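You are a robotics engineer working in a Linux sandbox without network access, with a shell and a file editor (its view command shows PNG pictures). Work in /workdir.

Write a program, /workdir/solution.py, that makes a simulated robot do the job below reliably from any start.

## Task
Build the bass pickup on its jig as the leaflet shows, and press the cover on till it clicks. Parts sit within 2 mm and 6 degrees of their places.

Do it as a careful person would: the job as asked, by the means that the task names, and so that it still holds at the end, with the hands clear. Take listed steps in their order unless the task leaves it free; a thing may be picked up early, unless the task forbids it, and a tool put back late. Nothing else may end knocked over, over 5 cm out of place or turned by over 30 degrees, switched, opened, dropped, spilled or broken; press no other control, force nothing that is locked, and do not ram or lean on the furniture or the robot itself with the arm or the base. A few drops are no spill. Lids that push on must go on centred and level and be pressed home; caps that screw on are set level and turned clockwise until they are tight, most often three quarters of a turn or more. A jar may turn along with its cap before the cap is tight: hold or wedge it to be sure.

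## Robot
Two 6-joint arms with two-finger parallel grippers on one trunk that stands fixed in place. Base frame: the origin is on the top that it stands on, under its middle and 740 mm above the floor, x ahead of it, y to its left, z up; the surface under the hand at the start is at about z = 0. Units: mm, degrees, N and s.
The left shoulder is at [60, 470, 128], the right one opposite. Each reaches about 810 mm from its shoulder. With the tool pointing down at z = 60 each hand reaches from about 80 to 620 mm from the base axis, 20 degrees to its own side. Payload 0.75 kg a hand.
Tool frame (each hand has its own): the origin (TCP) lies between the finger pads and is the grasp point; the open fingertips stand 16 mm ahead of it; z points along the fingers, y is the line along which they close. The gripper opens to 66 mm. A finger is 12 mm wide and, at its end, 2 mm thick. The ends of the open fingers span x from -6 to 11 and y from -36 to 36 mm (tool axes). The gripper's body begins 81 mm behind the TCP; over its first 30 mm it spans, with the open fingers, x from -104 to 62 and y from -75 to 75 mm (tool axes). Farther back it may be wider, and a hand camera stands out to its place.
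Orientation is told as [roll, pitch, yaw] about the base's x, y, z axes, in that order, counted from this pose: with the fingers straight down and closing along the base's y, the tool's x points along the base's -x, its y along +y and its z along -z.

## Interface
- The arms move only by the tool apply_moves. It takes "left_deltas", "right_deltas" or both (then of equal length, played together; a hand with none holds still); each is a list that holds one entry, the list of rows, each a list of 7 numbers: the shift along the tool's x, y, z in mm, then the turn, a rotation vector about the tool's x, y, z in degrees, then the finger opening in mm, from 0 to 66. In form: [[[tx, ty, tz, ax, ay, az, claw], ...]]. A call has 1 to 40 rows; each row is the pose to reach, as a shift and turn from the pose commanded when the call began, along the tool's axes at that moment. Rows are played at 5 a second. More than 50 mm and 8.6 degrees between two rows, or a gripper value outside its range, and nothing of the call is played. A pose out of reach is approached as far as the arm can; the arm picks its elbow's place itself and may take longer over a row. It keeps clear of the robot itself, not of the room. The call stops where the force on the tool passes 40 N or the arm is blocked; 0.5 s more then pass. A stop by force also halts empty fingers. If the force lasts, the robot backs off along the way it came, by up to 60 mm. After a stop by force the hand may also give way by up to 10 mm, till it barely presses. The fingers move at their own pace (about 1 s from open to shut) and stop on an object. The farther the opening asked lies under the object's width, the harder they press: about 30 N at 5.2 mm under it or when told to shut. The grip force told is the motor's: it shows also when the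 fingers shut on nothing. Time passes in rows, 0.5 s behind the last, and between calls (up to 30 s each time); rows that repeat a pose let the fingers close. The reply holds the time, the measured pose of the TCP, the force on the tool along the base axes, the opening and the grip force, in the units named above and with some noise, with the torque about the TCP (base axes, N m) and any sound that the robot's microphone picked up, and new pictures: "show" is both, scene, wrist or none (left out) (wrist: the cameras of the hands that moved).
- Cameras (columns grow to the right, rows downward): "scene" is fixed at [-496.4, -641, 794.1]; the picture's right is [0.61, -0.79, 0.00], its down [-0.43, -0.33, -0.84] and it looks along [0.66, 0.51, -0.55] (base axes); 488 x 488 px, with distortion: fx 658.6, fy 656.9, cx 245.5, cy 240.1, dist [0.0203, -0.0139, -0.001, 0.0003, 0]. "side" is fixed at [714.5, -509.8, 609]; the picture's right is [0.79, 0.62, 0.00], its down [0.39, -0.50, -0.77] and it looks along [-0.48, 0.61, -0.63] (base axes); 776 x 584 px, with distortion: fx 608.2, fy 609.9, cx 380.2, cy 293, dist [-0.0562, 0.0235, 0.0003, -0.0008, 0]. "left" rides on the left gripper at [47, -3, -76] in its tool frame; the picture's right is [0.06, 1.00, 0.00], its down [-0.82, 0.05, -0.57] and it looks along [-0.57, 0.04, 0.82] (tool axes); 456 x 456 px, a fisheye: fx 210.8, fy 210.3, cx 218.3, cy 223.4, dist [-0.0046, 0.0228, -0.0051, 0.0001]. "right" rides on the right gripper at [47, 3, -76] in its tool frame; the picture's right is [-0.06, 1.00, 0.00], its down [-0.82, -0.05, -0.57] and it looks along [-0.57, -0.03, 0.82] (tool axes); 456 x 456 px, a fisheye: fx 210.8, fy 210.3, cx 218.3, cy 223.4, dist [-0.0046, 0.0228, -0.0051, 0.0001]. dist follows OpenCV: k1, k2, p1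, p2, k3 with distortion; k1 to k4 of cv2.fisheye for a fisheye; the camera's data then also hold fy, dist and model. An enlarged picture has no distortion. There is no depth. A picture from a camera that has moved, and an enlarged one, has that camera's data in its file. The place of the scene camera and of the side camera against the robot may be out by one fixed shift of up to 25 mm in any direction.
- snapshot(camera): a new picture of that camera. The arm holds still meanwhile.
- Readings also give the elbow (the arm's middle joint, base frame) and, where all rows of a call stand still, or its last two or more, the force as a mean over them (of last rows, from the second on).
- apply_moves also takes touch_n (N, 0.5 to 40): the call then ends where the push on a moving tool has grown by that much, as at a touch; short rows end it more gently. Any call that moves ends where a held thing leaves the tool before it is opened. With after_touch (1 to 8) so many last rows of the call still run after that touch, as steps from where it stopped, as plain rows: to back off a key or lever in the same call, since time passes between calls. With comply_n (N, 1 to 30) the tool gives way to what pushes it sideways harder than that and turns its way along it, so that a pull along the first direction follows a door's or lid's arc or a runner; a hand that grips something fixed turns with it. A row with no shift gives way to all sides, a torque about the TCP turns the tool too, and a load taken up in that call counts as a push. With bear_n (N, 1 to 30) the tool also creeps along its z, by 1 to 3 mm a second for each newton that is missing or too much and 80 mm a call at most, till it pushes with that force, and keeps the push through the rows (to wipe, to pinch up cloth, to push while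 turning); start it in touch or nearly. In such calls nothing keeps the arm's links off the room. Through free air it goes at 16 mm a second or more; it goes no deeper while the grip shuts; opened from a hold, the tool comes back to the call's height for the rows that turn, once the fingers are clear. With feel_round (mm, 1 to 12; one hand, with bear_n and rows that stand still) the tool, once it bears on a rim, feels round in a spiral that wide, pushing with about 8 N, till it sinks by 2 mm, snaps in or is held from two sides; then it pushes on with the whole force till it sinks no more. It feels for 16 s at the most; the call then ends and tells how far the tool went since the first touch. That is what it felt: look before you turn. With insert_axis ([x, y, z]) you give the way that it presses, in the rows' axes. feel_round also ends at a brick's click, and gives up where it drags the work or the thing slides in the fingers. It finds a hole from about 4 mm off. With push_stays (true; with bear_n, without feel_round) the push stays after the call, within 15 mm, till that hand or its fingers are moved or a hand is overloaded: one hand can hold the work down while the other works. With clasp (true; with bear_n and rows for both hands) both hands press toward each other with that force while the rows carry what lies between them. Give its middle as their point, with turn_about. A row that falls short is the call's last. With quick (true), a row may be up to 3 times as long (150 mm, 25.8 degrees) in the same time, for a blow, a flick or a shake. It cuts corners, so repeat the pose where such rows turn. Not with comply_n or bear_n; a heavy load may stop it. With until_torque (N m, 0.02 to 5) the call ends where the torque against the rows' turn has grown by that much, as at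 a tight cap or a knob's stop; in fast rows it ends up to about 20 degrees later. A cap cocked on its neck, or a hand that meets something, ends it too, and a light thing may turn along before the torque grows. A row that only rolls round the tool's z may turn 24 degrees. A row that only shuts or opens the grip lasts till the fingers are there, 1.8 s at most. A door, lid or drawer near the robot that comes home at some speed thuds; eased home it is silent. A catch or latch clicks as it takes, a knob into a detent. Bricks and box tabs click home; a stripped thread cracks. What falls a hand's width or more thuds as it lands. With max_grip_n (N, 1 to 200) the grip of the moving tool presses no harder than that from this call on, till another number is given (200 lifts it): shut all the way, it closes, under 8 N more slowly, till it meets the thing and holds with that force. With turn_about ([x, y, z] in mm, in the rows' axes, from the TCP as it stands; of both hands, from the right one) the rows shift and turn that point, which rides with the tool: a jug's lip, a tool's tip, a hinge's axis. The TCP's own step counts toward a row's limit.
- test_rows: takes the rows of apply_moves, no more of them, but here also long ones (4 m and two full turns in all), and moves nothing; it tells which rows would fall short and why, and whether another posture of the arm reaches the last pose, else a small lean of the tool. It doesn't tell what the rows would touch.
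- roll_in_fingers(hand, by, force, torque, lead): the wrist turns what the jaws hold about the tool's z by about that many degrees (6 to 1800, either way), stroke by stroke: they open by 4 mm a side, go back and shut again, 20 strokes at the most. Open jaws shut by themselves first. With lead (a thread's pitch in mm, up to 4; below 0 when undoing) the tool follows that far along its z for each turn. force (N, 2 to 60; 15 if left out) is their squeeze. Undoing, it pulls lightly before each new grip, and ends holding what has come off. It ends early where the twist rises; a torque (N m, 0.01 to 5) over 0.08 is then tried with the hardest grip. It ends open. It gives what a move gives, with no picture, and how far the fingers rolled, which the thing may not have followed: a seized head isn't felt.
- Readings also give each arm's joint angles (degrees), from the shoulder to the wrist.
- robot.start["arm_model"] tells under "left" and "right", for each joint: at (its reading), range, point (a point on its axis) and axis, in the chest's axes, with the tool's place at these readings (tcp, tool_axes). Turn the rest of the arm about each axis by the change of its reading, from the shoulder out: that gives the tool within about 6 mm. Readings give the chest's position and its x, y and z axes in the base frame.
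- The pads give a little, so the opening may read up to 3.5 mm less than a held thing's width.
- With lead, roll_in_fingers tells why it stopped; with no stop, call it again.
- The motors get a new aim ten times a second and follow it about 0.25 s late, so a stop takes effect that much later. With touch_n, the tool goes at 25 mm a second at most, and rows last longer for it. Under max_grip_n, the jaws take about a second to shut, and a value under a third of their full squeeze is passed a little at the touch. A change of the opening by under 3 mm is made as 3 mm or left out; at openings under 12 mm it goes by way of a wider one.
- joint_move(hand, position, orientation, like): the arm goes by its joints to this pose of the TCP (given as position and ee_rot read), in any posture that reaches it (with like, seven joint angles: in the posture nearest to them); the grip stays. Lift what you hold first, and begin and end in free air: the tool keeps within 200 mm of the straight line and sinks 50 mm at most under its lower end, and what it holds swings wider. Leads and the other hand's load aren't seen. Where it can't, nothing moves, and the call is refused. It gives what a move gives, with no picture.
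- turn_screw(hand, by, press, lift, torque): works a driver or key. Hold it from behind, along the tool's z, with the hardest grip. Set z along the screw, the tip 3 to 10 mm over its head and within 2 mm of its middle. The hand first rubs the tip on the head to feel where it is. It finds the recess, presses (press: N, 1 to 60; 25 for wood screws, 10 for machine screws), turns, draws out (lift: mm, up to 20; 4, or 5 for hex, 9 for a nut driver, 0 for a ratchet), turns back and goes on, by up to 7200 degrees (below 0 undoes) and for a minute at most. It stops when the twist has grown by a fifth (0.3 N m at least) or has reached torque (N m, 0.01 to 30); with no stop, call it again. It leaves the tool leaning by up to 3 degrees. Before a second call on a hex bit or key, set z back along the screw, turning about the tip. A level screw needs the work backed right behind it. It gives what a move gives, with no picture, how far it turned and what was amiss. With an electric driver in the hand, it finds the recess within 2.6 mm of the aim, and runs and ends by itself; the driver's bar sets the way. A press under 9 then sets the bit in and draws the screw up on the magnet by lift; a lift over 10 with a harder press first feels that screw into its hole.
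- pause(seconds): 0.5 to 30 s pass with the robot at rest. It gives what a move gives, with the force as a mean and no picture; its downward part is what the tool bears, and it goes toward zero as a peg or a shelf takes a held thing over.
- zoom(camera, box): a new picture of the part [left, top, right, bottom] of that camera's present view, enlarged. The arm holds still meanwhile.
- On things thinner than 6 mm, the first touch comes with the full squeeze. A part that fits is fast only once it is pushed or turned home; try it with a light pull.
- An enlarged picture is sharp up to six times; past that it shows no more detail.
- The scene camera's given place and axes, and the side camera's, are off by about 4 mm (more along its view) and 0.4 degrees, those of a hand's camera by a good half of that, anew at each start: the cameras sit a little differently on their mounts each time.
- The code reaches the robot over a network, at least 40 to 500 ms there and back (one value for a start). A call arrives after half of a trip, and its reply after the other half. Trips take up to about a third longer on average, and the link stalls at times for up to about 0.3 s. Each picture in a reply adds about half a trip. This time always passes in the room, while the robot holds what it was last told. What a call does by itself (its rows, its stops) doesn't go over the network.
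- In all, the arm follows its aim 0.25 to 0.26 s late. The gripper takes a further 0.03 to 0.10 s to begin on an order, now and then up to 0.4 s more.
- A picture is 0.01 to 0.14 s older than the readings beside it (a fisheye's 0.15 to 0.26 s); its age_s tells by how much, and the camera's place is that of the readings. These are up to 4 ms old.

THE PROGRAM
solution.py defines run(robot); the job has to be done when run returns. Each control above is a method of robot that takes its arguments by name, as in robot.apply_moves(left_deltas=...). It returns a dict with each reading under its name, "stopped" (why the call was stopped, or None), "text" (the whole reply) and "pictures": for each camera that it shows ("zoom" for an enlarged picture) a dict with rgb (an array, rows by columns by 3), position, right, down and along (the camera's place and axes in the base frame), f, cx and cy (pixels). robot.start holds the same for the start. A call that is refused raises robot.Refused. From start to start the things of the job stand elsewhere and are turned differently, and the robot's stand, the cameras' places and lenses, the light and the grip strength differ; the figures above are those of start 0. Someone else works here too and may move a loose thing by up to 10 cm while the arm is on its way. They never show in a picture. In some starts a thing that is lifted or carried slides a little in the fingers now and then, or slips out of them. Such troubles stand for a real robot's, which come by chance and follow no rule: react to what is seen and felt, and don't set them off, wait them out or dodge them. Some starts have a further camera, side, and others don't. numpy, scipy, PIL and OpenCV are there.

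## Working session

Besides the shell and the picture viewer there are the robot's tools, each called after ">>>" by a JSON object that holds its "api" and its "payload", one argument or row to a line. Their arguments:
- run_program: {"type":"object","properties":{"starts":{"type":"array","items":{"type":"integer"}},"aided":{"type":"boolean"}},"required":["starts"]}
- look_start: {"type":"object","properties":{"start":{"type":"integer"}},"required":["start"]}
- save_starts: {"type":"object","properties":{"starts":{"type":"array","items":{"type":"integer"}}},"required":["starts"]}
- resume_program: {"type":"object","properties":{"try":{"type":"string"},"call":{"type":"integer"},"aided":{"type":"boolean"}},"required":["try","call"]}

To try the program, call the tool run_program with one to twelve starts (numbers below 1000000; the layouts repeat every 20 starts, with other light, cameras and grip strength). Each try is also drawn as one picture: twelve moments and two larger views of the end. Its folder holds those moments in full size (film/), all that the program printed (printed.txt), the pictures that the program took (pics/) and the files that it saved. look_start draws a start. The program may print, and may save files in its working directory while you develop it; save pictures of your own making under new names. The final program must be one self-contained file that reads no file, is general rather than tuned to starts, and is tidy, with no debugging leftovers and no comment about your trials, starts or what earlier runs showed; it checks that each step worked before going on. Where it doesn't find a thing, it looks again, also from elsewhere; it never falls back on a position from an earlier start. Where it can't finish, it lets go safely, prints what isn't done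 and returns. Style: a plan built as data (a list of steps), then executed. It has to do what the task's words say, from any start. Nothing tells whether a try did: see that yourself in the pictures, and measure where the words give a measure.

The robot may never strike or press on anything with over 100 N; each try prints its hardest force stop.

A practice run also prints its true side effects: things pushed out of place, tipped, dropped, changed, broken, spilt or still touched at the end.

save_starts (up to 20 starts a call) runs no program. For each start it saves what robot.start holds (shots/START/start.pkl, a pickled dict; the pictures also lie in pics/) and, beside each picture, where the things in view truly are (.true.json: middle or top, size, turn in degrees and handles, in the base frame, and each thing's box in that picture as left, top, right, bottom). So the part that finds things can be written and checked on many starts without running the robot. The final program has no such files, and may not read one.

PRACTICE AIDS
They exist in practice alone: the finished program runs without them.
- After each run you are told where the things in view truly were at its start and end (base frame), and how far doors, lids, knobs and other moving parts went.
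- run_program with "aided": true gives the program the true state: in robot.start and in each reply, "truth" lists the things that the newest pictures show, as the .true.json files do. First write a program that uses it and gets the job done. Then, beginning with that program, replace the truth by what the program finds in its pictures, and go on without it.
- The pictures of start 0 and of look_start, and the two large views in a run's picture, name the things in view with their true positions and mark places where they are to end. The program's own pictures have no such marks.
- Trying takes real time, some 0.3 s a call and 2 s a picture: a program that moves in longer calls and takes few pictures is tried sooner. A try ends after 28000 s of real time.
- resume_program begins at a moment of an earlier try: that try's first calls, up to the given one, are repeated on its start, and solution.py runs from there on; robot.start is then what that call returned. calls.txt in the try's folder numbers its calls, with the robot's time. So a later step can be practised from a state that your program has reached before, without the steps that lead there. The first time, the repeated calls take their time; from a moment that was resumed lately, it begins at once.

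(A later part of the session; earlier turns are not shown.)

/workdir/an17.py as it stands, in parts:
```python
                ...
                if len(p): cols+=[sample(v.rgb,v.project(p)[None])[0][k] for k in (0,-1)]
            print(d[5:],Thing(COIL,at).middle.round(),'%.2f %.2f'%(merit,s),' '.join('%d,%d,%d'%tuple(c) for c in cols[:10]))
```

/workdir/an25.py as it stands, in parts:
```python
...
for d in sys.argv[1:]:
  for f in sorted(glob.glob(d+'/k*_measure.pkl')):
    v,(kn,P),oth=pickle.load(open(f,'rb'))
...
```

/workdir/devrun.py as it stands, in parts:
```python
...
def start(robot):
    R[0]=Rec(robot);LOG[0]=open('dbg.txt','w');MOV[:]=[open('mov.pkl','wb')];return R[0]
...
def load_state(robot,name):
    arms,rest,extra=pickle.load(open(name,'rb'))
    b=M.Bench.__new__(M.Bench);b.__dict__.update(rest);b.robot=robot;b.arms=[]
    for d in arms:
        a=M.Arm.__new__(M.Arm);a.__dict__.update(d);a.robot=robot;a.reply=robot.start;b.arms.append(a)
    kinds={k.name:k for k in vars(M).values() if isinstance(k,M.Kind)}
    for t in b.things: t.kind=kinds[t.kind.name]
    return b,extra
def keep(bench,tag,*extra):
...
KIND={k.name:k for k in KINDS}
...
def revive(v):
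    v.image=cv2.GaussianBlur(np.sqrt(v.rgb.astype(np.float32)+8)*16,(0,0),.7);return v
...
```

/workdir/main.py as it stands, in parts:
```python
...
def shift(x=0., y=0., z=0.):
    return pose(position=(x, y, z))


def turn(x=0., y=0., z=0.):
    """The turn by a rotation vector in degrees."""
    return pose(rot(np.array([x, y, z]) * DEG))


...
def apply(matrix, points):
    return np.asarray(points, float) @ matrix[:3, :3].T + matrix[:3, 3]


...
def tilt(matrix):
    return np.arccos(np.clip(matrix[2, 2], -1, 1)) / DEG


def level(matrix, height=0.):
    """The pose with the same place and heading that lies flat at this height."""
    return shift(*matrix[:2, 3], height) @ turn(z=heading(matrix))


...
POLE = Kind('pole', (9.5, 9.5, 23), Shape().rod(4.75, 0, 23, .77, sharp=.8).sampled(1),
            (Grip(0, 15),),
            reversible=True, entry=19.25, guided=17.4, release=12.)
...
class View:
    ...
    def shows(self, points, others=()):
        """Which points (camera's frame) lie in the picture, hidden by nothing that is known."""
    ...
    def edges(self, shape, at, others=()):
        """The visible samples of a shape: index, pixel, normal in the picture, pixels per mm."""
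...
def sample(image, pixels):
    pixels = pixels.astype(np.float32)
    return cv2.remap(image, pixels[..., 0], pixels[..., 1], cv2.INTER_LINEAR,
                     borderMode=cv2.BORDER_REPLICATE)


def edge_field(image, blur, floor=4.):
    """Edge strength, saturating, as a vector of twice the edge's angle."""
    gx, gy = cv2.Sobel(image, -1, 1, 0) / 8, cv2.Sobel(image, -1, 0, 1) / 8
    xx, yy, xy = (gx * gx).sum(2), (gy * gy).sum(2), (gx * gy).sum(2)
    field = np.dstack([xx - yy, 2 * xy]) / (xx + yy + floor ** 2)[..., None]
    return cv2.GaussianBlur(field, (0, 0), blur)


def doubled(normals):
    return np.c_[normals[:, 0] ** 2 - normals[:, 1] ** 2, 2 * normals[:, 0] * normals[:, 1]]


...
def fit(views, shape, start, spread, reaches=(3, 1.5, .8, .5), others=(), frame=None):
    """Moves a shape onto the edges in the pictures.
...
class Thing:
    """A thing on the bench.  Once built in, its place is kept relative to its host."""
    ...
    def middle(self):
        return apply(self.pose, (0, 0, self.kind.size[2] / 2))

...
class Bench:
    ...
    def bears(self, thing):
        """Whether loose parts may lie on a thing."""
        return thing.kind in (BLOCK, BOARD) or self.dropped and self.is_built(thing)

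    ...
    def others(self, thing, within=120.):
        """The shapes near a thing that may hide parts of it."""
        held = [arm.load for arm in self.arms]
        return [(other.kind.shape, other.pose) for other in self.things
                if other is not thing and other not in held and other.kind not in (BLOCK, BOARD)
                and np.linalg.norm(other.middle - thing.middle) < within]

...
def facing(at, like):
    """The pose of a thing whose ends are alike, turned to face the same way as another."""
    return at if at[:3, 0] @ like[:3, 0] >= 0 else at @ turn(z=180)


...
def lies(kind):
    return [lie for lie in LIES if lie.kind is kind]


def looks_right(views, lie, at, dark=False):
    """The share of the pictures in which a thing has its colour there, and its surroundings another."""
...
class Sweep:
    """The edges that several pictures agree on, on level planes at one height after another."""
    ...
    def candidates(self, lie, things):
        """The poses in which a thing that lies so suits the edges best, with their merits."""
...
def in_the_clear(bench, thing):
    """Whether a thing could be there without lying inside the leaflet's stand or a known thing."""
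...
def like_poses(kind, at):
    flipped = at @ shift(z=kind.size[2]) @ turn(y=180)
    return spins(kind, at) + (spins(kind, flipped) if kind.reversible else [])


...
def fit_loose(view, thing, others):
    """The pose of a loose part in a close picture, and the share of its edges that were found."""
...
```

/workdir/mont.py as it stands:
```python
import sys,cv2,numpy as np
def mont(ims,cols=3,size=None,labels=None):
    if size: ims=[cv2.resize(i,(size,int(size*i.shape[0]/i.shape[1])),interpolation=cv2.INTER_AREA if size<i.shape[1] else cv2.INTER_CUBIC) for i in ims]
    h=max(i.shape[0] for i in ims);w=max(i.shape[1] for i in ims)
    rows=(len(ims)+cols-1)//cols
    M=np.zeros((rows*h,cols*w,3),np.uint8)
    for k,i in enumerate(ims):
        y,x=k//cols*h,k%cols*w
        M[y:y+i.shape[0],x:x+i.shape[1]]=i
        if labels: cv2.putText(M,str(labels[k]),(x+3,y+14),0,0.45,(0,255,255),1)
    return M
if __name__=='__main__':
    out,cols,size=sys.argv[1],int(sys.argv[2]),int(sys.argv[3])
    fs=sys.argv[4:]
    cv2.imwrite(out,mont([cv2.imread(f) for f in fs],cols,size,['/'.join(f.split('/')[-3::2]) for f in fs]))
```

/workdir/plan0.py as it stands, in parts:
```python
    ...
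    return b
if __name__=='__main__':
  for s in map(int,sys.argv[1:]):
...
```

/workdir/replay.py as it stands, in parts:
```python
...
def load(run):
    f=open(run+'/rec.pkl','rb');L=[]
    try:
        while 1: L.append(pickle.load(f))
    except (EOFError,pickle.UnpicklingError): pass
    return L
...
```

```bash
cd /workdir; cat lg.sh; grep -n "DONE\|SETBACK\|PLAN\|measure\|at grasp\|closed\|found pole" runs/030_start308/dbg.txt | awk -F'[][ ]' '1' | cut -c1-230 | tail -75
```

```text
#!/bin/bash
# lg.sh run from to
grep -v -E "  work|  host|found|  held" runs/$1/dbg.txt | awk -F'[[ ]' -v a=$2 -v b=$3 '$2>=a && $2<=b' | cut -c1-${4:-170}
407:[466 1035s] measure pole 0.72 [-0.07 -3.51  0.07 -0.33  0.09 -0.  ]
408:[466 1035s] SETBACK pole 4 in coil 2 the pole is not where it was seen
415:[542 1197s] found pole block 0.74 [ 260. -217.    7.] 0.0 True
416:[542 1197s] found pole block 0.27 [274. 187.   7.] 0.0 False
417:[542 1197s] found pole block 0.26 [258. 187.   7.] 0.0 False
418:[542 1197s] found pole block 0.21 [285. 187.   7.] 0.0 False
419:[542 1197s] found pole block 0.16 [238. 187.   7.] 0.0 False
420:[542 1197s] found pole block 0.14 [219. 152.   7.] 0.0 False
421:[542 1197s] found pole block 0.14 [220. 227.   7.] 0.0 False
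422:[542 1197s] found pole block 0.13 [220. 187.   7.] 0.0 False
423:[542 1197s] found pole block 0.13 [184. 187.   7.] 0.0 False
424:[542 1197s] found pole block 0.12 [296. 187.   7.] 0.0 False
436:[542 1197s] found pole 0.17 [23.   -5.    4.75] 90.0 True
437:[542 1197s] found pole 0.13 [345.   200.    12.75] 90.0 False
438:[542 1197s] found pole 0.52 [121.   -91.     4.75] 90.0 False
439:[542 1197s] SETBACK pole 4 in coil 2 no arm can get at the pole
440:[600 1325s] found pole block 0.76 [ 260. -217.    7.] 0.0 True
441:[600 1325s] found pole block 0.3 [259. 190.   7.] 0.0 False
442:[600 1325s] found pole block 0.21 [274. 187.   7.] 0.0 False
443:[600 1325s] found pole block 0.14 [259. 148.   7.] 0.0 False
444:[600 1325s] found pole block 0.14 [199. 190.   7.] 0.0 False
445:[600 1325s] found pole block 0.14 [256. 134.   7.] 0.0 False
446:[600 1325s] found pole block 0.12 [263. 283.   7.] 0.0 False
457:[600 1325s] found pole 0.19 [ 160.  -186.    17.5] 0.0 True
458:[600 1325s] found pole 0.15 [160.  215.   19.5] 0.0 False
459:[600 1325s] found pole 0.13 [159.  162.   19.5] 0.0 False
460:[600 1325s] found pole 0.5 [120.   -90.     4.75] 90.0 False
461:[600 1325s] PLAN pole right cost 1.5 final True tool [  0.   0. -15.   0. -10.   0.] open 19.5 from [ 160.  -186.    17.5] to [284.38  16.32  27.7 ]
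462:[602 1341s] measure pole 0.26 [-4.74 -6.43 -0.36  0.02 -0.06 -0.  ]
463:[602 1341s] SETBACK pole 4 in coil 2 the pole is not where it was seen
469:[661 1457s] found pole block 0.75 [ 260. -216.    7.] 0.0 True
470:[661 1457s] found pole block 0.33 [259. 190.   7.] 0.0 False
471:[661 1457s] found pole block 0.24 [275. 190.   7.] 0.0 False
472:[661 1457s] found pole block 0.17 [225. 153.   7.] 0.0 False
473:[661 1457s] found pole block 0.15 [199. 190.   7.] 0.0 False
474:[661 1457s] found pole block 0.15 [255. 134.   7.] 0.0 False
475:[661 1457s] found pole block 0.14 [259. 148.   7.] 0.0 False
476:[661 1457s] found pole block 0.12 [262. 283.   7.] 0.0 False
477:[661 1457s] found pole block 0.12 [209. 190.   7.] 0.0 False
495:[661 1457s] found pole 0.15 [159.  162.   19.5] 0.0 True
496:[661 1457s] found pole 0.13 [ 157.  -250.    17.5] 0.0 False
497:[661 1457s] found pole 0.53 [121.   -92.     4.75] 90.0 False
498:[661 1457s] PLAN pole left cost 0.0 final True tool [  0.   0. -15.   0.   0.   0.] open 19.5 from [159.  162.   19.5] to [284.38  16.32  27.7 ]
499:[664 1479s] measure pole 0.23 [-4.73  9.04 -0.18  0.04 -0.06 -0.  ]
500:[664 1479s] SETBACK pole 4 in coil 2 the pole is not where it was seen
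505:[737 1630s] found pole block 0.74 [ 260. -217.    7.] 0.0 True
506:[737 1630s] found pole block 0.27 [258. 187.   7.] 0.0 False
507:[737 1630s] found pole block 0.27 [274. 187.   7.] 0.0 False
508:[737 1630s] found pole block 0.21 [286. 187.   7.] 0.0 False
509:[737 1630s] found pole block 0.15 [220. 228.   7.] 0.0 False
510:[737 1630s] found pole block 0.14 [224. 152.   7.] 0.0 False
511:[737 1630s] found pole block 0.14 [184. 187.   7.] 0.0 False
512:[737 1630s] found pole block 0.13 [238. 187.   7.] 0.0 False
513:[737 1630s] found pole block 0.13 [200. 187.   7.] 0.0 False
514:[737 1630s] found pole block 0.13 [207. 187.   7.] 0.0 False
515:[737 1630s] found pole block 0.12 [261. 284.   7.] 0.0 False
528:[737 1630s] found pole 0.17 [24.    5.    4.75] 90.0 True
529:[737 1630s] found pole 0.52 [121.   -91.     4.75] 90.0 False
530:[737 1630s] SETBACK pole 4 in coil 2 no arm can get at the pole
531:[795 1757s] found pole block 0.76 [ 260. -217.    7.] 0.0 True
532:[795 1757s] found pole block 0.3 [259. 190.   7.] 0.0 False
533:[795 1757s] found pole block 0.22 [274. 187.   7.] 0.0 False
534:[795 1757s] found pole block 0.14 [259. 148.   7.] 0.0 False
535:[795 1757s] found pole block 0.14 [256. 133.   7.] 0.0 False
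536:[795 1757s] found pole block 0.14 [225. 152.   7.] 0.0 False
537:[795 1757s] found pole block 0.13 [199. 190.   7.] 0.0 False
538:[795 1757s] found pole block 0.13 [233. 190.   7.] 0.0 False
539:[795 1757s] found pole block 0.12 [172. 191.   7.] 0.0 False
550:[795 1757s] found pole 0.14 [160.  215.   19.5] 0.0 True
551:[795 1757s] found pole 0.49 [121.   -92.     4.75] 90.0 False
552:[795 1757s] found pole 0.18 [ 160.  -186.    17.5] 0.0 False
553:[795 1757s] found pole 0.14 [159.  162.   19.5] 0.0 False
554:[795 1757s] PLAN pole left cost 0.0 final True tool [  0.   0. -15.   0.   0.   0.] open 19.5 from [160.  215.   19.5] to [284.38  16.32  27.7 ]
555:[798 1779s] measure pole 0.39 [-6.11 -4.23  0.1   0.5  -0.02 -0.  ]
556:[798 1779s] SETBACK pole 4 in coil 2 the pole is not where it was seen
```

```bash
cd /workdir; ./lg.sh 030_start308 330 470 220; grep "found pole [0-9]" runs/030_start308/dbg.txt | awk -F'[[ ]' '$2>=330 && $2<=470'; ls runs/030_start308 | grep -E "^o0(3[5-9]|4)"
```

```text
[331 718s] CHECK pole 0.74 [-0.    0.03  0.23 -0.18  0.09  0.  ]
[331 718s] DONE pole 1 in coil 2
[331 718s] PLAN pole right cost 0.0 final True tool [  0.   0. -15.   0.   0.   0.] open 19.5 from [ 140.  -134.    11.5] to [297.69 -19.02  27.69]
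[333 726s] measure pole 0.73 [-0.11  0.63  0.13  0.09  0.24 -0.  ]
[336 732s] at grasp [-0.05 -0.14  0.73  0.19 -0.06 -0.14]
[337 734s] closed 8.0 [-0.26 -0.24  1.66 -0.11 -0.06 -0.14]
[338 736s] cross right 12.36 2
[341 743s] sight [ 2.64  2.41 35.79  0.1  -0.3  -0.12] F [-3.3 -5.6 -0.8]
[343 747s] sight [ 0.5   0.65 22.74  0.06  0.25 -0.16] F [-0.8 -0.7  3. ]
[345 750s] sight [-0.52 -0.59 15.85 -0.55  0.44 -0.29] F [0.6 0.6 2.6]
[345 750s] IN pole
[345 750s] release 12.0
[351 760s] CHECK pole 0.72 [-0.02 -0.05  0.33  0.41  0.01 -0.  ]
[351 760s] DONE pole 2 in coil 2
[351 760s] PLAN pole right cost 1.06 final True tool [  0.   0. -15.   0.   0.   0.] open 19.5 from [ 274.  -302.    11.5] to [291.03  -0.76  27.89]
[353 766s] measure pole 0.75 [0.47 0.7  0.18 0.06 0.06 0.  ]
[357 773s] at grasp [ 0.25  0.71 -0.19 -0.17  0.04  0.15]
[358 776s] closed 8.0 [-0.14  0.3   0.21 -0.17  0.04  0.15]
[359 778s] cross right 13.67 2
[362 784s] sight [ 1.93  2.01 37.49  0.09  0.35 -0.56] F [ -6.2 -11.3  -1.5]
[364 788s] sight [ 0.06  0.18 23.62  0.19 -0.   -0.29] F [-0.1  0.8  2.6]
[366 790s] sight [-1.31  0.01 14.4   0.58  1.8  -0.08] F [-2.2 -3.5  0.9]
[366 790s] IN pole
[366 790s] release 12.0
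[372 801s] CHECK pole 0.75 [ 0.06 -0.07  0.65  0.24  0.2  -0.  ]
[372 801s] DONE pole 3 in coil 2
[372 801s] PLAN pole right cost 94.6 final False tool [  0.   0. -15.   0.  45.   0.] open 19.5 from [ 226.   -313.      4.75] to [180. -90.   0.]
[375 822s] measure pole 0.64 [-0.34 -1.13  1.1  -0.48  0.18  0.  ]
[383 836s] at grasp [-2.43  0.29 -3.5  -0.33 -0.1  -0.18]
[383 836s] closed 19.9 [-2.43  0.29 -3.5  -0.33 -0.1  -0.18]
[384 838s] SETBACK pole 4 in coil 2 the fingers did not get the pole
[385 842s] PLAN pole right cost 98.21 final False tool [  0.   0. -15.   0.  90.   0.] open 19.5 from [ 224.97 -311.9     4.44] to [110.04 -95.75   4.75]
[387 855s] measure pole 0.69 [-0.63  0.71  0.44  0.04  0.17  0.02]
[394 866s] at grasp [-0.14 -0.57 -0.45  0.16 -0.14  0.18]
[395 869s] closed 7.7 [-1.06  0.44 -0.26 -0.05 -0.34  0.28]
[403 888s] PLAN pole right cost 52.66 final False tool [  0.   0. -15.   0.  45.   0.] open 19.5 from [120.   -90.     4.75] to [180. -90.   0.]
[405 893s] measure pole 0.76 [ 0.24 -1.44 -0.03 -0.27  0.13 -0.  ]
[405 893s] SETBACK pole 4 in coil 2 the pole is not where it was seen
[417 921s] cross left 10.01 2
[429 940s] cross left 8.65 2
[431 944s] cross left 9.72 2
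[440 971s] cross right 15.08 2
[442 976s] cross right 9.25 2
[464 1013s] PLAN pole right cost 52.46 final False tool [  0.   0. -15.   0.  45.   0.] open 19.5 from [121.   -92.     4.75] to [180. -90.   0.]
[466 1035s] measure pole 0.72 [-0.07 -3.51  0.07 -0.33  0.09 -0.  ]
[466 1035s] SETBACK pole 4 in coil 2 the pole is not where it was seen
[468 1046s] cross left 8.98 2
[470 1050s] cross left 9.66 2
[464 1013s] found pole 0.51 [121.   -92.     4.75] 90.0 True
[464 1013s] found pole 0.15 [159.  162.   19.5] 0.0 False
o0351_check0.jpg
o0353_measure.jpg
o0362_sight.jpg
o0364_sight.jpg
o0366_sight.jpg
o0372_check0.jpg
o0375_measure.jpg
o0387_measure.jpg
o0405_measure.jpg
o0466_measure.jpg
```

```bash
cd /workdir; grep -n "SETBACK\|measure pole\|found pole [0-9]\|PLAN pole" runs/030_start309/dbg.txt | cut -c1-200
```

```text
86:[118 238s] found pole 0.53 [ 242.  -110.    17.5] 0.0 True
87:[118 238s] found pole 0.4 [ 242.  -218.    17.5] 0.0 True
88:[118 238s] found pole 0.32 [ 144.  -225.    11.5] 0.0 True
89:[118 238s] found pole 0.27 [392.  -75.   11.5] 0.0 True
90:[118 238s] found pole 0.26 [ 254.   -261.      4.75] 90.0 True
91:[118 238s] found pole 0.24 [ 162.  -251.    11.5] 0.0 True
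92:[118 238s] found pole 0.24 [178.  -71.   11.5] 0.0 True
93:[118 238s] found pole 0.2 [ 161.   -161.     18.75] 90.0 True
94:[118 238s] found pole 0.17 [453.   242.     4.75] 90.0 False
95:[118 238s] found pole 0.16 [300.   -92.    18.75] 90.0 False
96:[118 238s] found pole 0.16 [ 219.  -246.    11.5] 0.0 False
97:[118 238s] found pole 0.15 [162.  209.   19.5] 0.0 False
98:[118 238s] found pole 0.15 [ 161.   -187.     18.75] 90.0 False
99:[118 238s] found pole 0.15 [ 242.  -187.    25.5] 0.0 False
100:[118 238s] found pole 0.12 [161.  217.   19.5] 0.0 False
194:[211 447s] PLAN pole left cost 1.5 final True tool [  0.   0. -15.   0. -10.   0.] open 19.5 from [178.  -71.   11.5] to [256.08  44.71  27.95]
195:[214 462s] measure pole 0.66 [ 0.35  0.34  0.1   0.09  0.07 -0.  ]
216:[236 500s] PLAN pole right cost 3.0 final True tool [  0.   0. -15.   0. -20.   0.] open 19.5 from [392.  -75.   11.5] to [276.24  49.22  27.61]
217:[239 513s] measure pole 0.62 [-0.02  0.34 -0.03  0.01 -0.22  0.  ]
238:[259 546s] PLAN pole right cost 3.0 final True tool [  0.   0. -15.   0. -20.   0.] open 19.5 from [ 242.  -110.    17.5] to [293.59  53.45  27.78]
239:[261 552s] measure pole 0.76 [-0.16  0.47  0.17 -0.04 -0.01 -0.  ]
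261:[279 583s] PLAN pole right cost 45.73 final False tool [  0.   0. -15.   0. -50.   0.] open 19.5 from [ 161.   -161.     18.75] to [120. -60.   0.]
262:[281 589s] measure pole 0.41 [ 0.1  -6.75  8.05  0.1  -0.01  0.01]
263:[281 589s] SETBACK pole 4 in coil 1 the pole is not where it was seen
281:[340 698s] found pole 0.34 [ 242.  -219.    17.5] 0.0 True
282:[340 698s] found pole 0.27 [ 144.  -225.    11.5] 0.0 True
283:[340 698s] found pole 0.27 [ 254.   -261.      4.75] 90.0 True
284:[340 698s] found pole 0.24 [ 219.  -246.    11.5] 0.0 True
285:[340 698s] found pole 0.15 [ 161.   -191.     18.75] 90.0 True
286:[340 698s] found pole 0.15 [ 173.   -137.     18.75] 90.0 False
287:[340 698s] found pole 0.15 [ 162.  -251.    11.5] 0.0 False
288:[340 698s] found pole 0.14 [ 242.  -144.    25.5] 0.0 False
289:[340 698s] found pole 0.16 [ 161.   -159.     18.75] 90.0 False
290:[340 698s] PLAN pole right cost 45.49 final False tool [  0.   0. -15.   0. -50.   0.] open 19.5 from [ 161.   -191.     18.75] to [120. -60.   0.]
291:[342 716s] measure pole 0.39 [ 0.26 -6.57  4.9   0.28  0.02  0.02]
292:[342 716s] SETBACK pole 4 in coil 1 the pole is not where it was seen
316:[420 861s] found pole 0.39 [ 254.   -261.      4.75] 90.0 True
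317:[420 861s] found pole 0.28 [ 162.  -251.    11.5] 0.0 True
318:[420 861s] found pole 0.27 [ 446.   -212.      4.75] 90.0 True
319:[420 861s] found pole 0.26 [ 242.  -218.    17.5] 0.0 True
320:[420 861s] found pole 0.23 [ 144.  -225.    11.5] 0.0 True
321:[420 861s] found pole 0.17 [ 198.  -223.    25.5] 0.0 False
322:[420 861s] found pole 0.16 [ 237.  -146.    17.5] 0.0 False
323:[420 861s] found pole 0.16 [ 198.  -114.    25.5] 0.0 False
324:[420 861s] found pole 0.15 [ 198.  -145.    25.5] 0.0 False
325:[420 861s] found pole 0.14 [ 219.  -246.    11.5] 0.0 False
326:[420 861s] found pole 0.13 [35.   30.    4.75] 90.0 False
327:[420 861s] found pole 0.12 [ 458.   -226.      4.75] 90.0 False
328:[420 861s] found pole 0.12 [ 247.  -145.    25.5] 0.0 False
329:[420 861s] PLAN pole right cost 3.27 final True tool [  0.   0. -15.   0. -20.   0.] open 19.5 from [ 242.  -218.    17.5] to [312.34  57.72  27.78]
331:[422 883s] measure pole 0.74 [ 0.23 -0.37 -0.06 -0.   -0.02 -0.  ]
353:[442 918s] PLAN pole right cost 49.91 final False tool [  0.   0. -15.   0. -50.   0.] open 19.5 from [ 446.   -212.      4.75] to [ 390. -270.    0.]
355:[444 927s] measure pole 0.21 [-0.1  -6.13  1.87  1.01  0.03 -0.01]
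356:[444 927s] SETBACK pole 1 in coil 2 the pole is not where it was seen
377:[503 1032s] found pole 0.26 [ 254.   -261.      4.75] 90.0 True
378:[503 1032s] found pole 0.23 [ 161.   -174.     18.75] 90.0 True
379:[503 1032s] found pole 0.22 [ 144.  -225.    11.5] 0.0 True
380:[503 1032s] found pole 0.18 [ 162.  -251.    11.5] 0.0 True
381:[503 1032s] found pole 0.16 [ 219.  -246.    11.5] 0.0 False
382:[503 1032s] found pole 0.15 [162.  251.   19.5] 0.0 False
383:[503 1032s] found pole 0.15 [ 242.  -113.    25.5] 0.0 False
384:[503 1032s] PLAN pole right cost 45.51 final False tool [  0.   0. -15.   0. -50.   0.] open 19.5 from [ 161.   -174.     18.75] to [120. -60.   0.]
385:[505 1051s] measure pole 0.4 [ 0.08 -7.05  9.68  0.01  0.02  0.  ]
386:[505 1051s] SETBACK pole 1 in coil 2 the pole is not where it was seen
404:[564 1159s] found pole 0.36 [ 254.   -261.      4.75] 90.0 True
405:[564 1159s] found pole 0.3 [ 162.  -251.    11.5] 0.0 True
406:[564 1159s] found pole 0.26 [ 144.  -225.    11.5] 0.0 True
407:[564 1159s] found pole 0.21 [ 219.  -246.    11.5] 0.0 True
408:[564 1159s] found pole 0.15 [ 161.   -138.     18.75] 90.0 False
409:[564 1159s] found pole 0.14 [ 242.  -144.    25.5] 0.0 False
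410:[564 1159s] found pole 0.14 [ 173.   -137.     18.75] 90.0 False
411:[564 1159s] found pole 0.13 [ 161.   -161.     18.75] 90.0 False
412:[564 1159s] PLAN pole right cost 2.07 final True tool [  0.   0. -15.   0. -10.   0.] open 19.5 from [ 219.  -246.    11.5] to [261.4   22.82  27.76]
413:[566 1178s] measure pole 0.72 [-0.37 -0.66  0.05 -0.12 -0.14  0.  ]
435:[584 1210s] PLAN pole right cost 1.5 final True tool [  0.   0. -15.   0. -10.   0.] open 19.5 from [ 144.  -225.    11.5] to [279.9   26.38  27.88]
436:[586 1218s] measure pole 0.73 [-1.02  0.05 -0.32 -0.02 -0.17  0.  ]
462:[606 1259s] PLAN pole right cost 88.81 final False tool [  0.   0. -15.   0.  90.   0.] open 19.5 from [ 254.   -261.      4.75] to [ 305.75 -279.96    4.75]
463:[608 1274s] measure pole 0.64 [-0.36 -1.68  0.05 -3.66  0.09 -0.02]
467:[620 1298s] PLAN pole right cost 50.54 final False tool [  0.   0. -15.   0. -50.   0.] open 19.5 from [ 300.   -270.      4.75] to [ 390. -270.    0.]
468:[622 1302s] measure pole 0.66 [-0.03  0.95  0.27  0.05 -0.01 -0.  ]
472:[635 1336s] PLAN pole right cost 2.33 final True tool [  0.   0. -15.   0. -10.   0.] open 19.5 from [ 390.  -270.    11.5] to [298.38  30.14  27.84]
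473:[637 1340s] measure pole 0.72 [-1.45 -0.07  0.12 -0.09 -0.04  0.  ]
495:[655 1372s] PLAN pole right cost 4.57 final True tool [  0.   0. -15.   0.  10.   0.] open 19.5 from [ 162.  -251.    11.5] to [317.05  33.85  27.71]
496:[657 1379s] measure pole 0.66 [-0.07 -0.4   0.15 -0.03  0.22  0.  ]
```

```bash
cd /workdir; python mont.py v/m308.png 3 520 runs/030_start308/o0387_measure.jpg runs/030_start308/o0405_measure.jpg runs/030_start308/o0466_measure.jpg runs/030_start309/o0281_measure.jpg runs/030_start309/o0342_measure.jpg runs/030_start309/o0444_measure.jpg; cat det4.py; cat an16.py
```

```text
import json,glob,re,time
from devrun import *
from main import *
class Rb: start={}
NAMES={'brass baseplate':PLATE,'ferrite bar':BAR,'copper coil':COIL,'steel pole':POLE,'pickup cover':COVER,'pole block':BLOCK,'shell board':BOARD,'pickup jig':JIG}
def truth(s):
    T={}
    for f in glob.glob(f'shots/{s%20}/pics/*.true.json'):
        for t in json.load(open(f))['things']:
            if t['name'] in NAMES: T[(t['name'],tuple(t['centre']))]=t
    return list(T.values())
for d in sys.argv[1:]:
    s=int(re.search(r'start(\d+)',d).group(1));f=sorted(glob.glob(d+'/s*_survey.pkl'))[0]
    b,ex=load_state(Rb(),f);views=[revive(v) for v in ex[0]];b.things=[b.jig];b.test=1
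    T=truth(s);J=[t for t in T if t['name']=='pickup jig'][0];Tj=facing(shift(*J['centre'][:2])@turn(z=J['yaw']),b.jig.pose)
    log=[];M.dbg=lambda *a:log.append(a);t0=time.time();recognise(b,views);out=d[5:]+':'
    for k in STOCK:
        L=[a for a in log if a[0]=='found' and a[1]==k.name];P=[np.array(t['centre']) for t in T if NAMES[t['name']] is k]
        if k in (BLOCK,BOARD) and not P: continue
        ok=lambda a:min(np.linalg.norm(apply(Tj@inv(level(b.jig.pose)),a[3])-p) for p in P)<(9 if k is POLE else 22)
        out+=' | '+k.name.split()[-1]+' '+' '.join(('%.2f'%a[2])[1:]+('' if ok(a) else 'X') for a in L[:STOCK[k]])+(' (%.2f)'%L[STOCK[k]][2] if len(L)>STOCK[k] else '')
    print(out,'%.0fs'%(time.time()-t0),flush=True)
import sys,glob
from devrun import *
from main import *
class Rb: start={}
d=sys.argv[1];pts=[tuple(map(float,a.split(','))) for a in sys.argv[2:]]
b,ex=load_state(Rb(),sorted(glob.glob(d+'/s*_survey.pkl'))[0]);views=[revive(v) for v in ex[0]]
rows=[]
for x,y,z in pts:
    L=[]
    for v in views:
        im,val=top_view(v,v.rgb,z,((x-60,y-60),(x+60,y+60)),2)
        if val[120,120]: L.append((np.hypot(*(v.pose[:2,3]-(x,y))),im))
    L=[im for _,im in sorted(L,key=lambda a:a[0])[:5]]
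    L+=[np.zeros((240,240,3),np.uint8)]*(5-len(L));rows.append(np.hstack(L))
cv2.imwrite('v/an16.png',np.vstack(rows)[...,::-1])
```

View /workdir/v/m308.png

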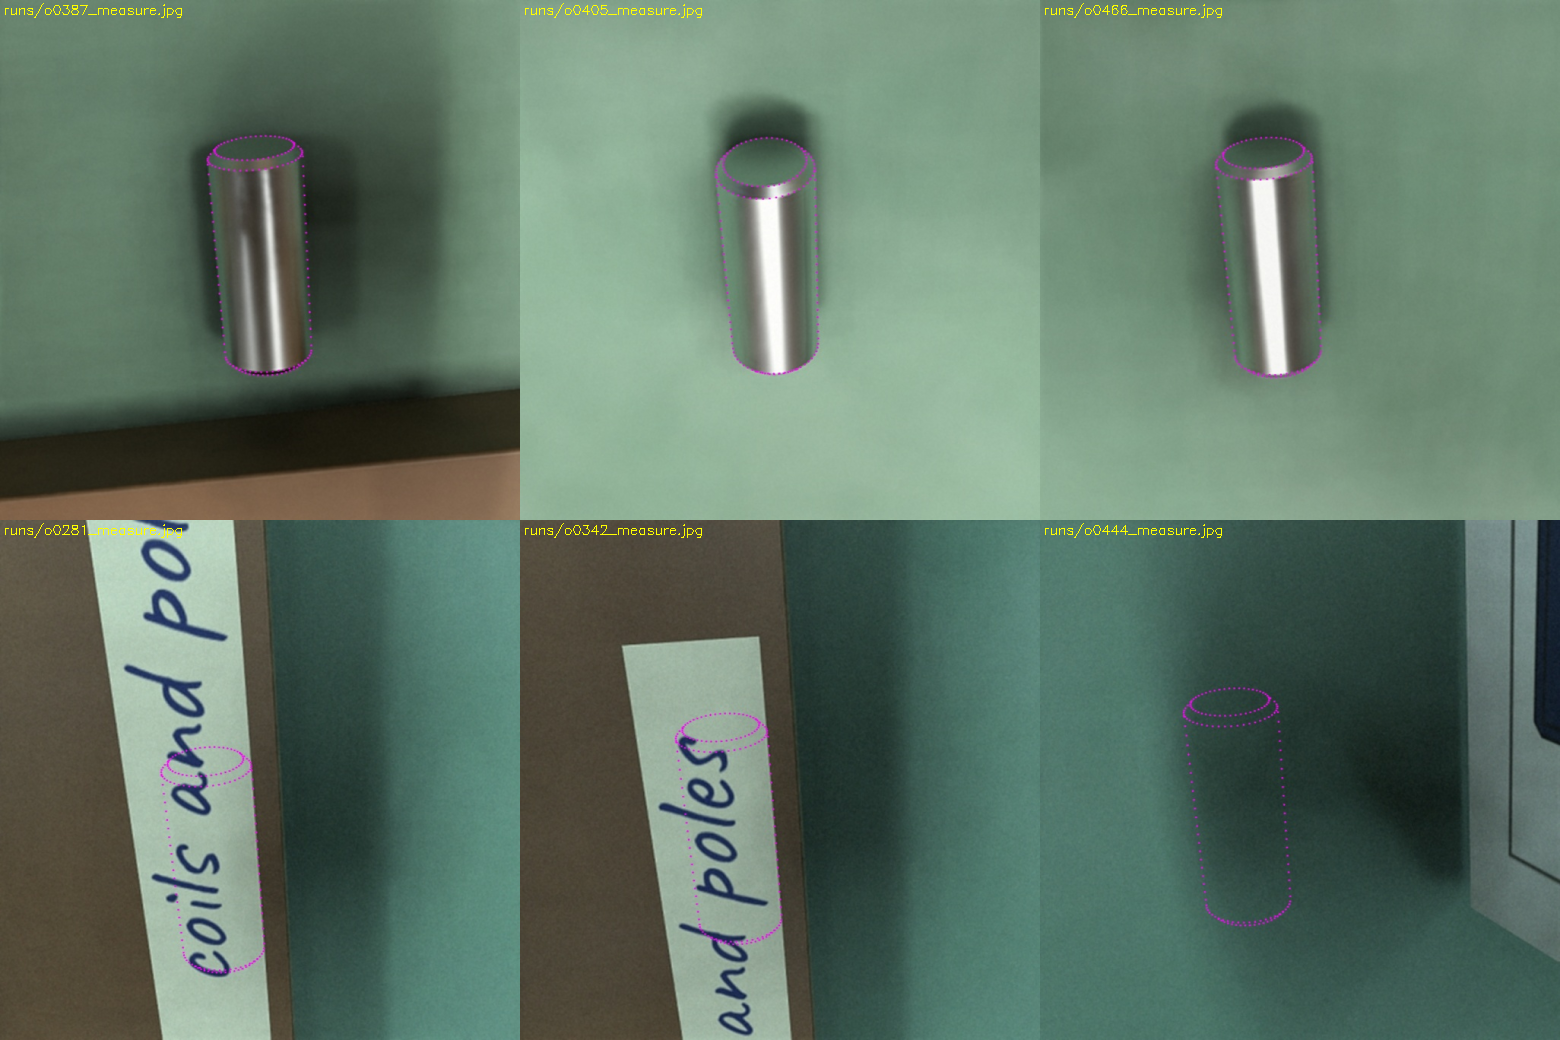

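```bash
cd /workdir; cat > an27.py <<'E'
import glob,re
from devrun import *
from main import *
class B: pass
rows=[]
for d in sorted(glob.glob('runs/0[23]*_start*')):
    for f in sorted(glob.glob(d+'/k*_measure.pkl')):
        try: view,(name,at),others=pickle.load(open(f,'rb'))
        except Exception as e: continue
        if name!='pole': continue
        view=revive(view);others=[(KIND[n].shape,p) for n,p in others]
        a,q=fit_loose(view,Thing(POLE,at),others)
        if a is None: continue
        th=Thing(POLE,a)
        lie,aa=min(itertools.product(lies(POLE),like_poses(POLE,a)),key=lambda pair: tilt(pair[1]@inv(pair[0].rest)))
        c=looks_right([view],replace(lie,tint=(0,0,.28),shade=(0,255)),aa)
        rows.append((q,c,abs(a[2,2])<.7,f[5:],th.middle.round()))
pickle.dump(rows,open('v/an27.pkl','wb'))
print(len(rows))
for lying in (0,1):
    R=[r for r in rows if r[2]==lying];print('lying',lying,len(R),np.percentile([r[0] for r in R],[5,10,25,50]))
    for r in sorted(R,key=lambda r:r[0]):
        if r[0]<.56 or r[1]<.3: print(' %.2f %.2f'%r[:2],r[3],r[4])
E
time python an27.py
```

```text
365
lying 0 317 [0.62 0.65 0.7  0.74]
 0.23 0.27 030_start308/k0664_measure.pkl [154. 171.  19.]
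 0.26 0.43 030_start308/k0602_measure.pkl [ 155. -192.   17.]
 0.39 0.20 030_start308/k0798_measure.pkl [154. 211.  20.]
 0.39 0.67 028_start204/k0755_measure.pkl [178.  62.  58.]
 0.40 0.67 028_start204/k0559_measure.pkl [229.  95.  58.]
 0.41 0.67 028_start204/k0619_measure.pkl [212.  91.  58.]
 0.42 0.27 028_start204/k0695_measure.pkl [230. 104.  58.]
 0.67 0.17 023_start21/k0430_measure.pkl [ 432. -259.   11.]
 0.67 0.00 023_start21/k0369_measure.pkl [ 432. -259.   11.]
lying 1 48 [0.4  0.52 0.63 0.68]
 0.21 0.00 030_start309/k0444_measure.pkl [ 440. -214.    5.]
 0.39 0.10 030_start309/k0342_measure.pkl [ 168. -186.   18.]
 0.40 0.27 030_start309/k0505_measure.pkl [ 168. -164.   19.]
 0.41 0.27 030_start309/k0281_measure.pkl [ 168. -153.   19.]
 0.46 0.00 021_start29/k0458_measure.pkl [210. 201.  12.]
 0.55 0.67 030_start310/k0419_measure.pkl [267. -59.   4.]
 0.56 0.00 021_start19/k0318_measure.pkl [236. 213.  13.]
 0.72 0.00 030_start308/k0466_measure.pkl [119. -89.   5.]
 0.76 0.00 028_start204/k0499_measure.pkl [174.  73.  52.]
 0.76 0.00 030_start308/k0405_measure.pkl [119. -89.   5.]
real	0m48.885s
user	0m45.470s
sys	0m1.839s
```

```bash
cd /workdir; cat > an28.py <<'E'
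import json,glob,re,time,os
from devrun import *
from main import *
class Rb: start={}
def truth(s):
    T={}
    for f in glob.glob(f'shots/{s%20}/pics/*.true.json'):
        for t in json.load(open(f))['things']:
            T[(t['name'],tuple(t['centre']))]=t
    return list(T.values())
files=[f for d in sorted(glob.glob('runs/0[23]*_start*')) for f in sorted(glob.glob(d+'/s*_survey.pkl')) if not re.search('start2(01|04|07|15)',d) or f==sorted(glob.glob(d+'/s*_survey.pkl'))[0]]
for f in files[int(sys.argv[1])::2]:
    out='v/cand_'+f[5:].replace('/','_')
    if os.path.exists(out): continue
    s=int(re.search(r'start(\d+)',f).group(1))
    try: b,ex=load_state(Rb(),f)
    except Exception as e: print(f,e);continue
    views=[revive(v) for v in ex[0]];b.things=[t for t in b.things if t.kind is not POLE or t.host is not None]
    if not hasattr(b,'dropped'): b.dropped=False
    T=truth(s);J=[t for t in T if t['name']=='pickup jig'][0];Tj=facing(shift(*J['centre'][:2])@turn(z=J['yaw']),b.jig.pose)
    A=Tj@inv(level(b.jig.pose))
    if np.linalg.norm(A[:2,3])>40: A=shift(10,0,0)
    P=[np.array(t['centre']) for t in T if t['name']=='steel pole']
    sweeps=[Sweep(own) for own in ([v for v in views if v.arm==a.hand] for a in b.arms) if own]
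    supports=[t for t in b.things if b.bears(t)];found=[]
    for (k,sweep),(j,lie) in itertools.product(enumerate(sweeps),enumerate(lies(POLE))):
        clear=(it for it in sweep.candidates(lie,supports) if in_the_clear(b,Thing(POLE,it[1])))
        for merit,at in itertools.islice(clear,40):
            c=looks_right(sweep.views,lie,at);mid=Thing(POLE,at).middle
            true=min(np.linalg.norm(apply(A,mid)-p) for p in P)
            if merit*c>.1 or true<6: found.append(dict(merit=merit,colour=c,lying=j,at=at,true=true,sweep=k,mid=mid))
    pickle.dump((f,found),open(out,'wb'));print(f,len(found),flush=True)
E
(python an28.py 0 > v/a0.txt 2>&1 &  python an28.py 1 > v/a1.txt 2>&1; wait); cat v/a0.txt v/a1.txt | wc -l; tail -3 v/a0.txt v/a1.txt
```

```text
77tail: option used in invalid context -- 3
```

```bash
cd /workdir; cat v/a0.txt v/a1.txt | grep -v "pkl [0-9]*$" | head; cat > an29.py <<'E'
import glob,re,os
from devrun import *
from main import *
class Rb: start={}
def features(views,at,lying,others):
    mid=Thing(POLE,at).middle
    near=[v for v in views if v.shows(apply(inv(v.pose),mid[None]))[0]]
    a,q=fit(near,POLE.shape,at,(1.5,1.5,.5,.2,.2,5*lying),(2,1.5,1),others,frame=shift(*mid))
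    # mean oriented edge strength on the 3d model, per view
    per=[]
    for v in near:
        i,px,n,sc=v.edges(POLE.shape,a,others)
        if len(i)<15: continue
        if not hasattr(v,'field'): v.field=edge_field(v.image,.8)
        m=(sample(v.field,px[None])[0]*doubled(n)).sum(1);w=POLE.shape.weights[i]
        per.append(m@w/w.sum())
    return a,q,per
if __name__=='__main__':
  for g in sorted(glob.glob('v/cand_*'))[int(sys.argv[1])::2]:
    f,found=pickle.load(open(g,'rb'));b,ex=load_state(Rb(),f);views=[revive(v) for v in ex[0]]
    b.things=[t for t in b.things if t.kind is not POLE or t.host is not None]
    owns=[own for own in ([v for v in views if v.arm==a.hand] for a in b.arms) if own]
    for c in found:
        th=Thing(POLE,c['at'])
        c['fit'],c['q'],c['per']=features(owns[c['sweep']],c['at'],c['lying'],b.others(th))
    pickle.dump((f,found),open(g,'wb'))
E
time (python an29.py 0 & python an29.py 1; wait)
```

```text
real	0m26.460s
user	0m46.947s
sys	0m1.684s
```

```bash
cd /workdir; cat > an30.py <<'E'
import glob,re,pickle,numpy as np
D=[pickle.load(open(g,'rb')) for g in sorted(glob.glob('v/cand_*'))]
first={}
for f,found in D: first.setdefault(f.split('/')[1],f)
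def ev(name,score,show=False):
    worst=[];bad=0;T=[];F=[]
    for f,found in D:
        if first[f.split('/')[1]]!=f: continue
        L=sorted(found,key=lambda c:-score(c));keep=[]
        for c in L:
            if all(np.linalg.norm((c['mid']-k['mid'])[:2])>10 for k in keep): keep.append(c)
        t=[score(c) for c in keep if c['true']<7];fa=[score(c) for c in keep if c['true']>=7]
        T+=t;F+=fa[:1]
        n=sum(c['true']>=7 for c in keep[:8]);bad+=n;worst.append(min(t[:8] or [0])/max(fa[:1]+[1e-3]))
        if show: print(f[5:22],' '.join(('%.2f'%score(c))[1:]+('' if c['true']<7 else 'X')+'_'*c['lying'] for c in keep[:11]))
    print(name,'bad',bad,'ratio pct',np.percentile(worst,[0,5,10,25,50]).round(2),'true',np.percentile(T,[0,1,5,50]).round(2),'false',np.percentile(F,[50,90,100]).round(2))
per=lambda c:np.sum(c['per'])/max(len(c['per']),1.5)
if __name__=='__main__':
    ev('old',lambda c:c['merit']*c['colour'],True)
    ev('merit',lambda c:c['merit']);ev('q',lambda c:c['q']);ev('per',per)
    ev('per*col',lambda c:per(c)*c['colour'])
    ev('per*col*merit',lambda c:per(c)*c['colour']*c['merit'])
    ev('per*merit',lambda c:per(c)*c['merit'])
    ev('q*col*merit',lambda c:c['q']*c['colour']*c['merit'])
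    ev('per*(.5+col)*merit',lambda c:per(c)*(.5+c['colour'])*c['merit'])
E
python an30.py
```

```text
020_start22/s0105 .60 .59 .57 .56 .51 .50 .47 .42 .38X_ .32X_ .28X_
020_start26/s0109 .50_ .50 .48 .44 .43 .42 .39 .38 .14X_ .13X_
020_start29/s0109 .58 .58 .53 .52 .52_ .52 .49 .46 .16X .15X .12X_
020_start30/s0108 .59 .57 .54_ .54 .52 .52 .51 .47 .16X .15X .14X_
020_start31/s0109 .56 .55 .50 .49 .47 .47 .44 .42 .13X_ .12X_ .12X_
020_start32/s0184 .52 .45X .41X .41X .40 .36X .35 .29X .25X_ .15X .13X_
020_start48/s0109 .59 .57 .55_ .54 .53_ .52 .51 .46 .15X .13X .12X
021_start14/s0111 .60 .60 .58 .57 .55 .55 .53 .43_ .12X_ .11X_
021_start16/s0111 .50 .47 .44 .44 .43 .42 .41 .37 .13X_
021_start19/s0107 .58 .57 .57 .55 .52_ .45 .43 .42 .17X .13X_ .11X_
021_start22/s0107 .61 .58 .57 .53 .50 .48 .46 .40 .18X_ .17X_ .12X_
021_start26/s0111 .55 .51 .50_ .48 .47 .43 .42 .42 .16X_
021_start29/s0111 .58 .57 .57 .52 .51 .51_ .49 .47 .15X .15X .12X_
021_start33/s0107 .56 .53 .50 .47 .44_ .40 .40 .28 .13X
021_start48/s0111 .59 .57 .52_ .52 .52 .47 .46 .36_ .18X .15X .13X
023_start17/s0111 .52 .52 .48 .48 .47 .47 .47 .37 .18X_ .15X_ .11X_
023_start19/s0108 .57 .56 .54 .53_ .50 .47 .47 .41 .20X_ .13X_ .13X_
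023_start21/s0111 .58 .57 .55 .52 .49 .41 .38 .33 .14X_ .12X_
023_start24/s0107 .60 .57 .56 .56 .56 .50 .49 .49 .12X_ .12X .10X
023_start27/s0111 .62 .60 .60 .58 .56 .53 .50 .44 .18X_ .15X_ .14X_
023_start35/s0111 .60 .56 .56 .55 .54 .53 .50 .44
023_start38/s0111 .53 .53 .46 .46 .46 .45 .45 .39 .10X_
023_start48/s0111 .59 .57 .53 .52 .48 .47 .42_ .41_ .19X .15X .13X
026_start100/s011 .60 .59 .57 .57 .55 .54 .51 .49 .11X
026_start102/s010 .60 .55 .55 .55 .48 .46 .46 .41 .17X_ .15X .14X_
026_start103/s010 .63 .61 .60 .58 .58 .50 .46 .41 .16X_ .12X_ .11X_
026_start105/s011 .55 .55_ .48 .47 .45 .45 .33 .27 .12X_ .12X_ .12X_
026_start106/s011 .55 .53 .51 .51_ .50 .49 .49 .41 .19X_ .17X_ .17X_
026_start113/s010 .55 .55 .51_ .51 .49 .35 .34 .27 .13X .11X_ .11X
027_start201/s011 .58 .55 .54 .53 .52 .50 .47 .40 .18X .13X .11X_
027_start204/s011 .60 .57 .53 .53 .52 .51 .50 .46 .12X .12X .12X_
027_start207/s011 .60 .60 .58 .57 .55 .52 .50 .40 .15X_ .13X_ .12X_
027_start215/s011 .59 .55 .55 .54 .54 .50 .49 .45 .17X .14X_ .11X_
028_start201/s011 .57 .54 .53 .51 .50 .49 .41 .40 .19X .13X .12X
028_start204/s011 .56 .55 .55 .53 .51 .48 .48 .47 .15X .14X .11X
028_start215/s011 .59 .56 .55 .54 .53 .51 .51 .45 .16X .14X_ .11X
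029_start201/s011 .56 .55 .54 .52 .50 .47 .42 .40 .11X_
029_start204/s011 .60 .56 .54 .52 .52 .50 .49 .48 .19X_ .14X .14X_
029_start215/s011 .60 .57 .56 .54 .52 .51 .50 .44 .16X .14X_ .13X_
030_start302/s011 .60 .58 .58 .58 .54 .50 .44 .41 .22X_ .19X_ .15X_
030_start303/s011 .61 .58 .58 .55 .54 .53 .50 .40 .18X_ .12X_ .12X_
030_start308/s011 .57 .56 .54_ .49 .48 .46 .43 .42_ .18X .15X .13X
030_start309/s011 .53 .40 .32 .27 .26_ .24 .24 .20X_ .17X_ .16X_ .16
030_start310/s011 .56 .54_ .52 .51 .51 .45 .44 .43 .16X .15X .11X_
030_start312/s011 .55 .45X .45 .44 .44 .44 .44X .44 .11X .11X_
030_start313/s011 .55 .54 .54 .50 .44_ .36 .34 .22 .16X .13X
030_start319/s011 .58 .55 .55 .54 .53 .51 .42 .18_ .14X_
old bad 8 ratio pct [0.78 1.01 1.35 2.14 2.52] true [0.   0.23 0.36 0.51] false [0.16 0.2  0.45]
merit bad 23 ratio pct [0.56 0.85 0.87 0.97 1.06] true [0.27 0.35 0.41 0.52] false [0.39 0.47 0.49]
q bad 28 ratio pct [0.63 0.79 0.84 0.9  1.05] true [0.18 0.24 0.27 0.39] false [0.29 0.38 0.46]
per bad 8 ratio pct [0.56 0.99 1.3  1.42 1.66] true [0.1  0.27 0.32 0.46] false [0.23 0.31 0.48]
per*col bad 9 ratio pct [0.6  0.88 1.38 2.29 2.65] true [0.   0.19 0.28 0.45] false [0.14 0.2  0.41]
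per*col*merit bad 7 ratio pct [0.63 1.96 2.98 4.42 5.4 ] true [0.   0.08 0.13 0.24] false [0.03 0.04 0.19]
per*merit bad 7 ratio pct [0.5  1.16 1.78 2.64 3.25] true [0.03 0.1  0.14 0.24] false [0.06 0.09 0.21]
q*col*merit bad 8 ratio pct [0.63 1.22 2.08 2.81 3.52] true [0.   0.07 0.11 0.2 ] false [0.04 0.05 0.19]
per*(.5+col)*merit bad 7 ratio pct [0.6  1.92 2.82 3.73 4.29] true [0.01 0.14 0.2  0.36] false [0.06 0.08 0.28]
```

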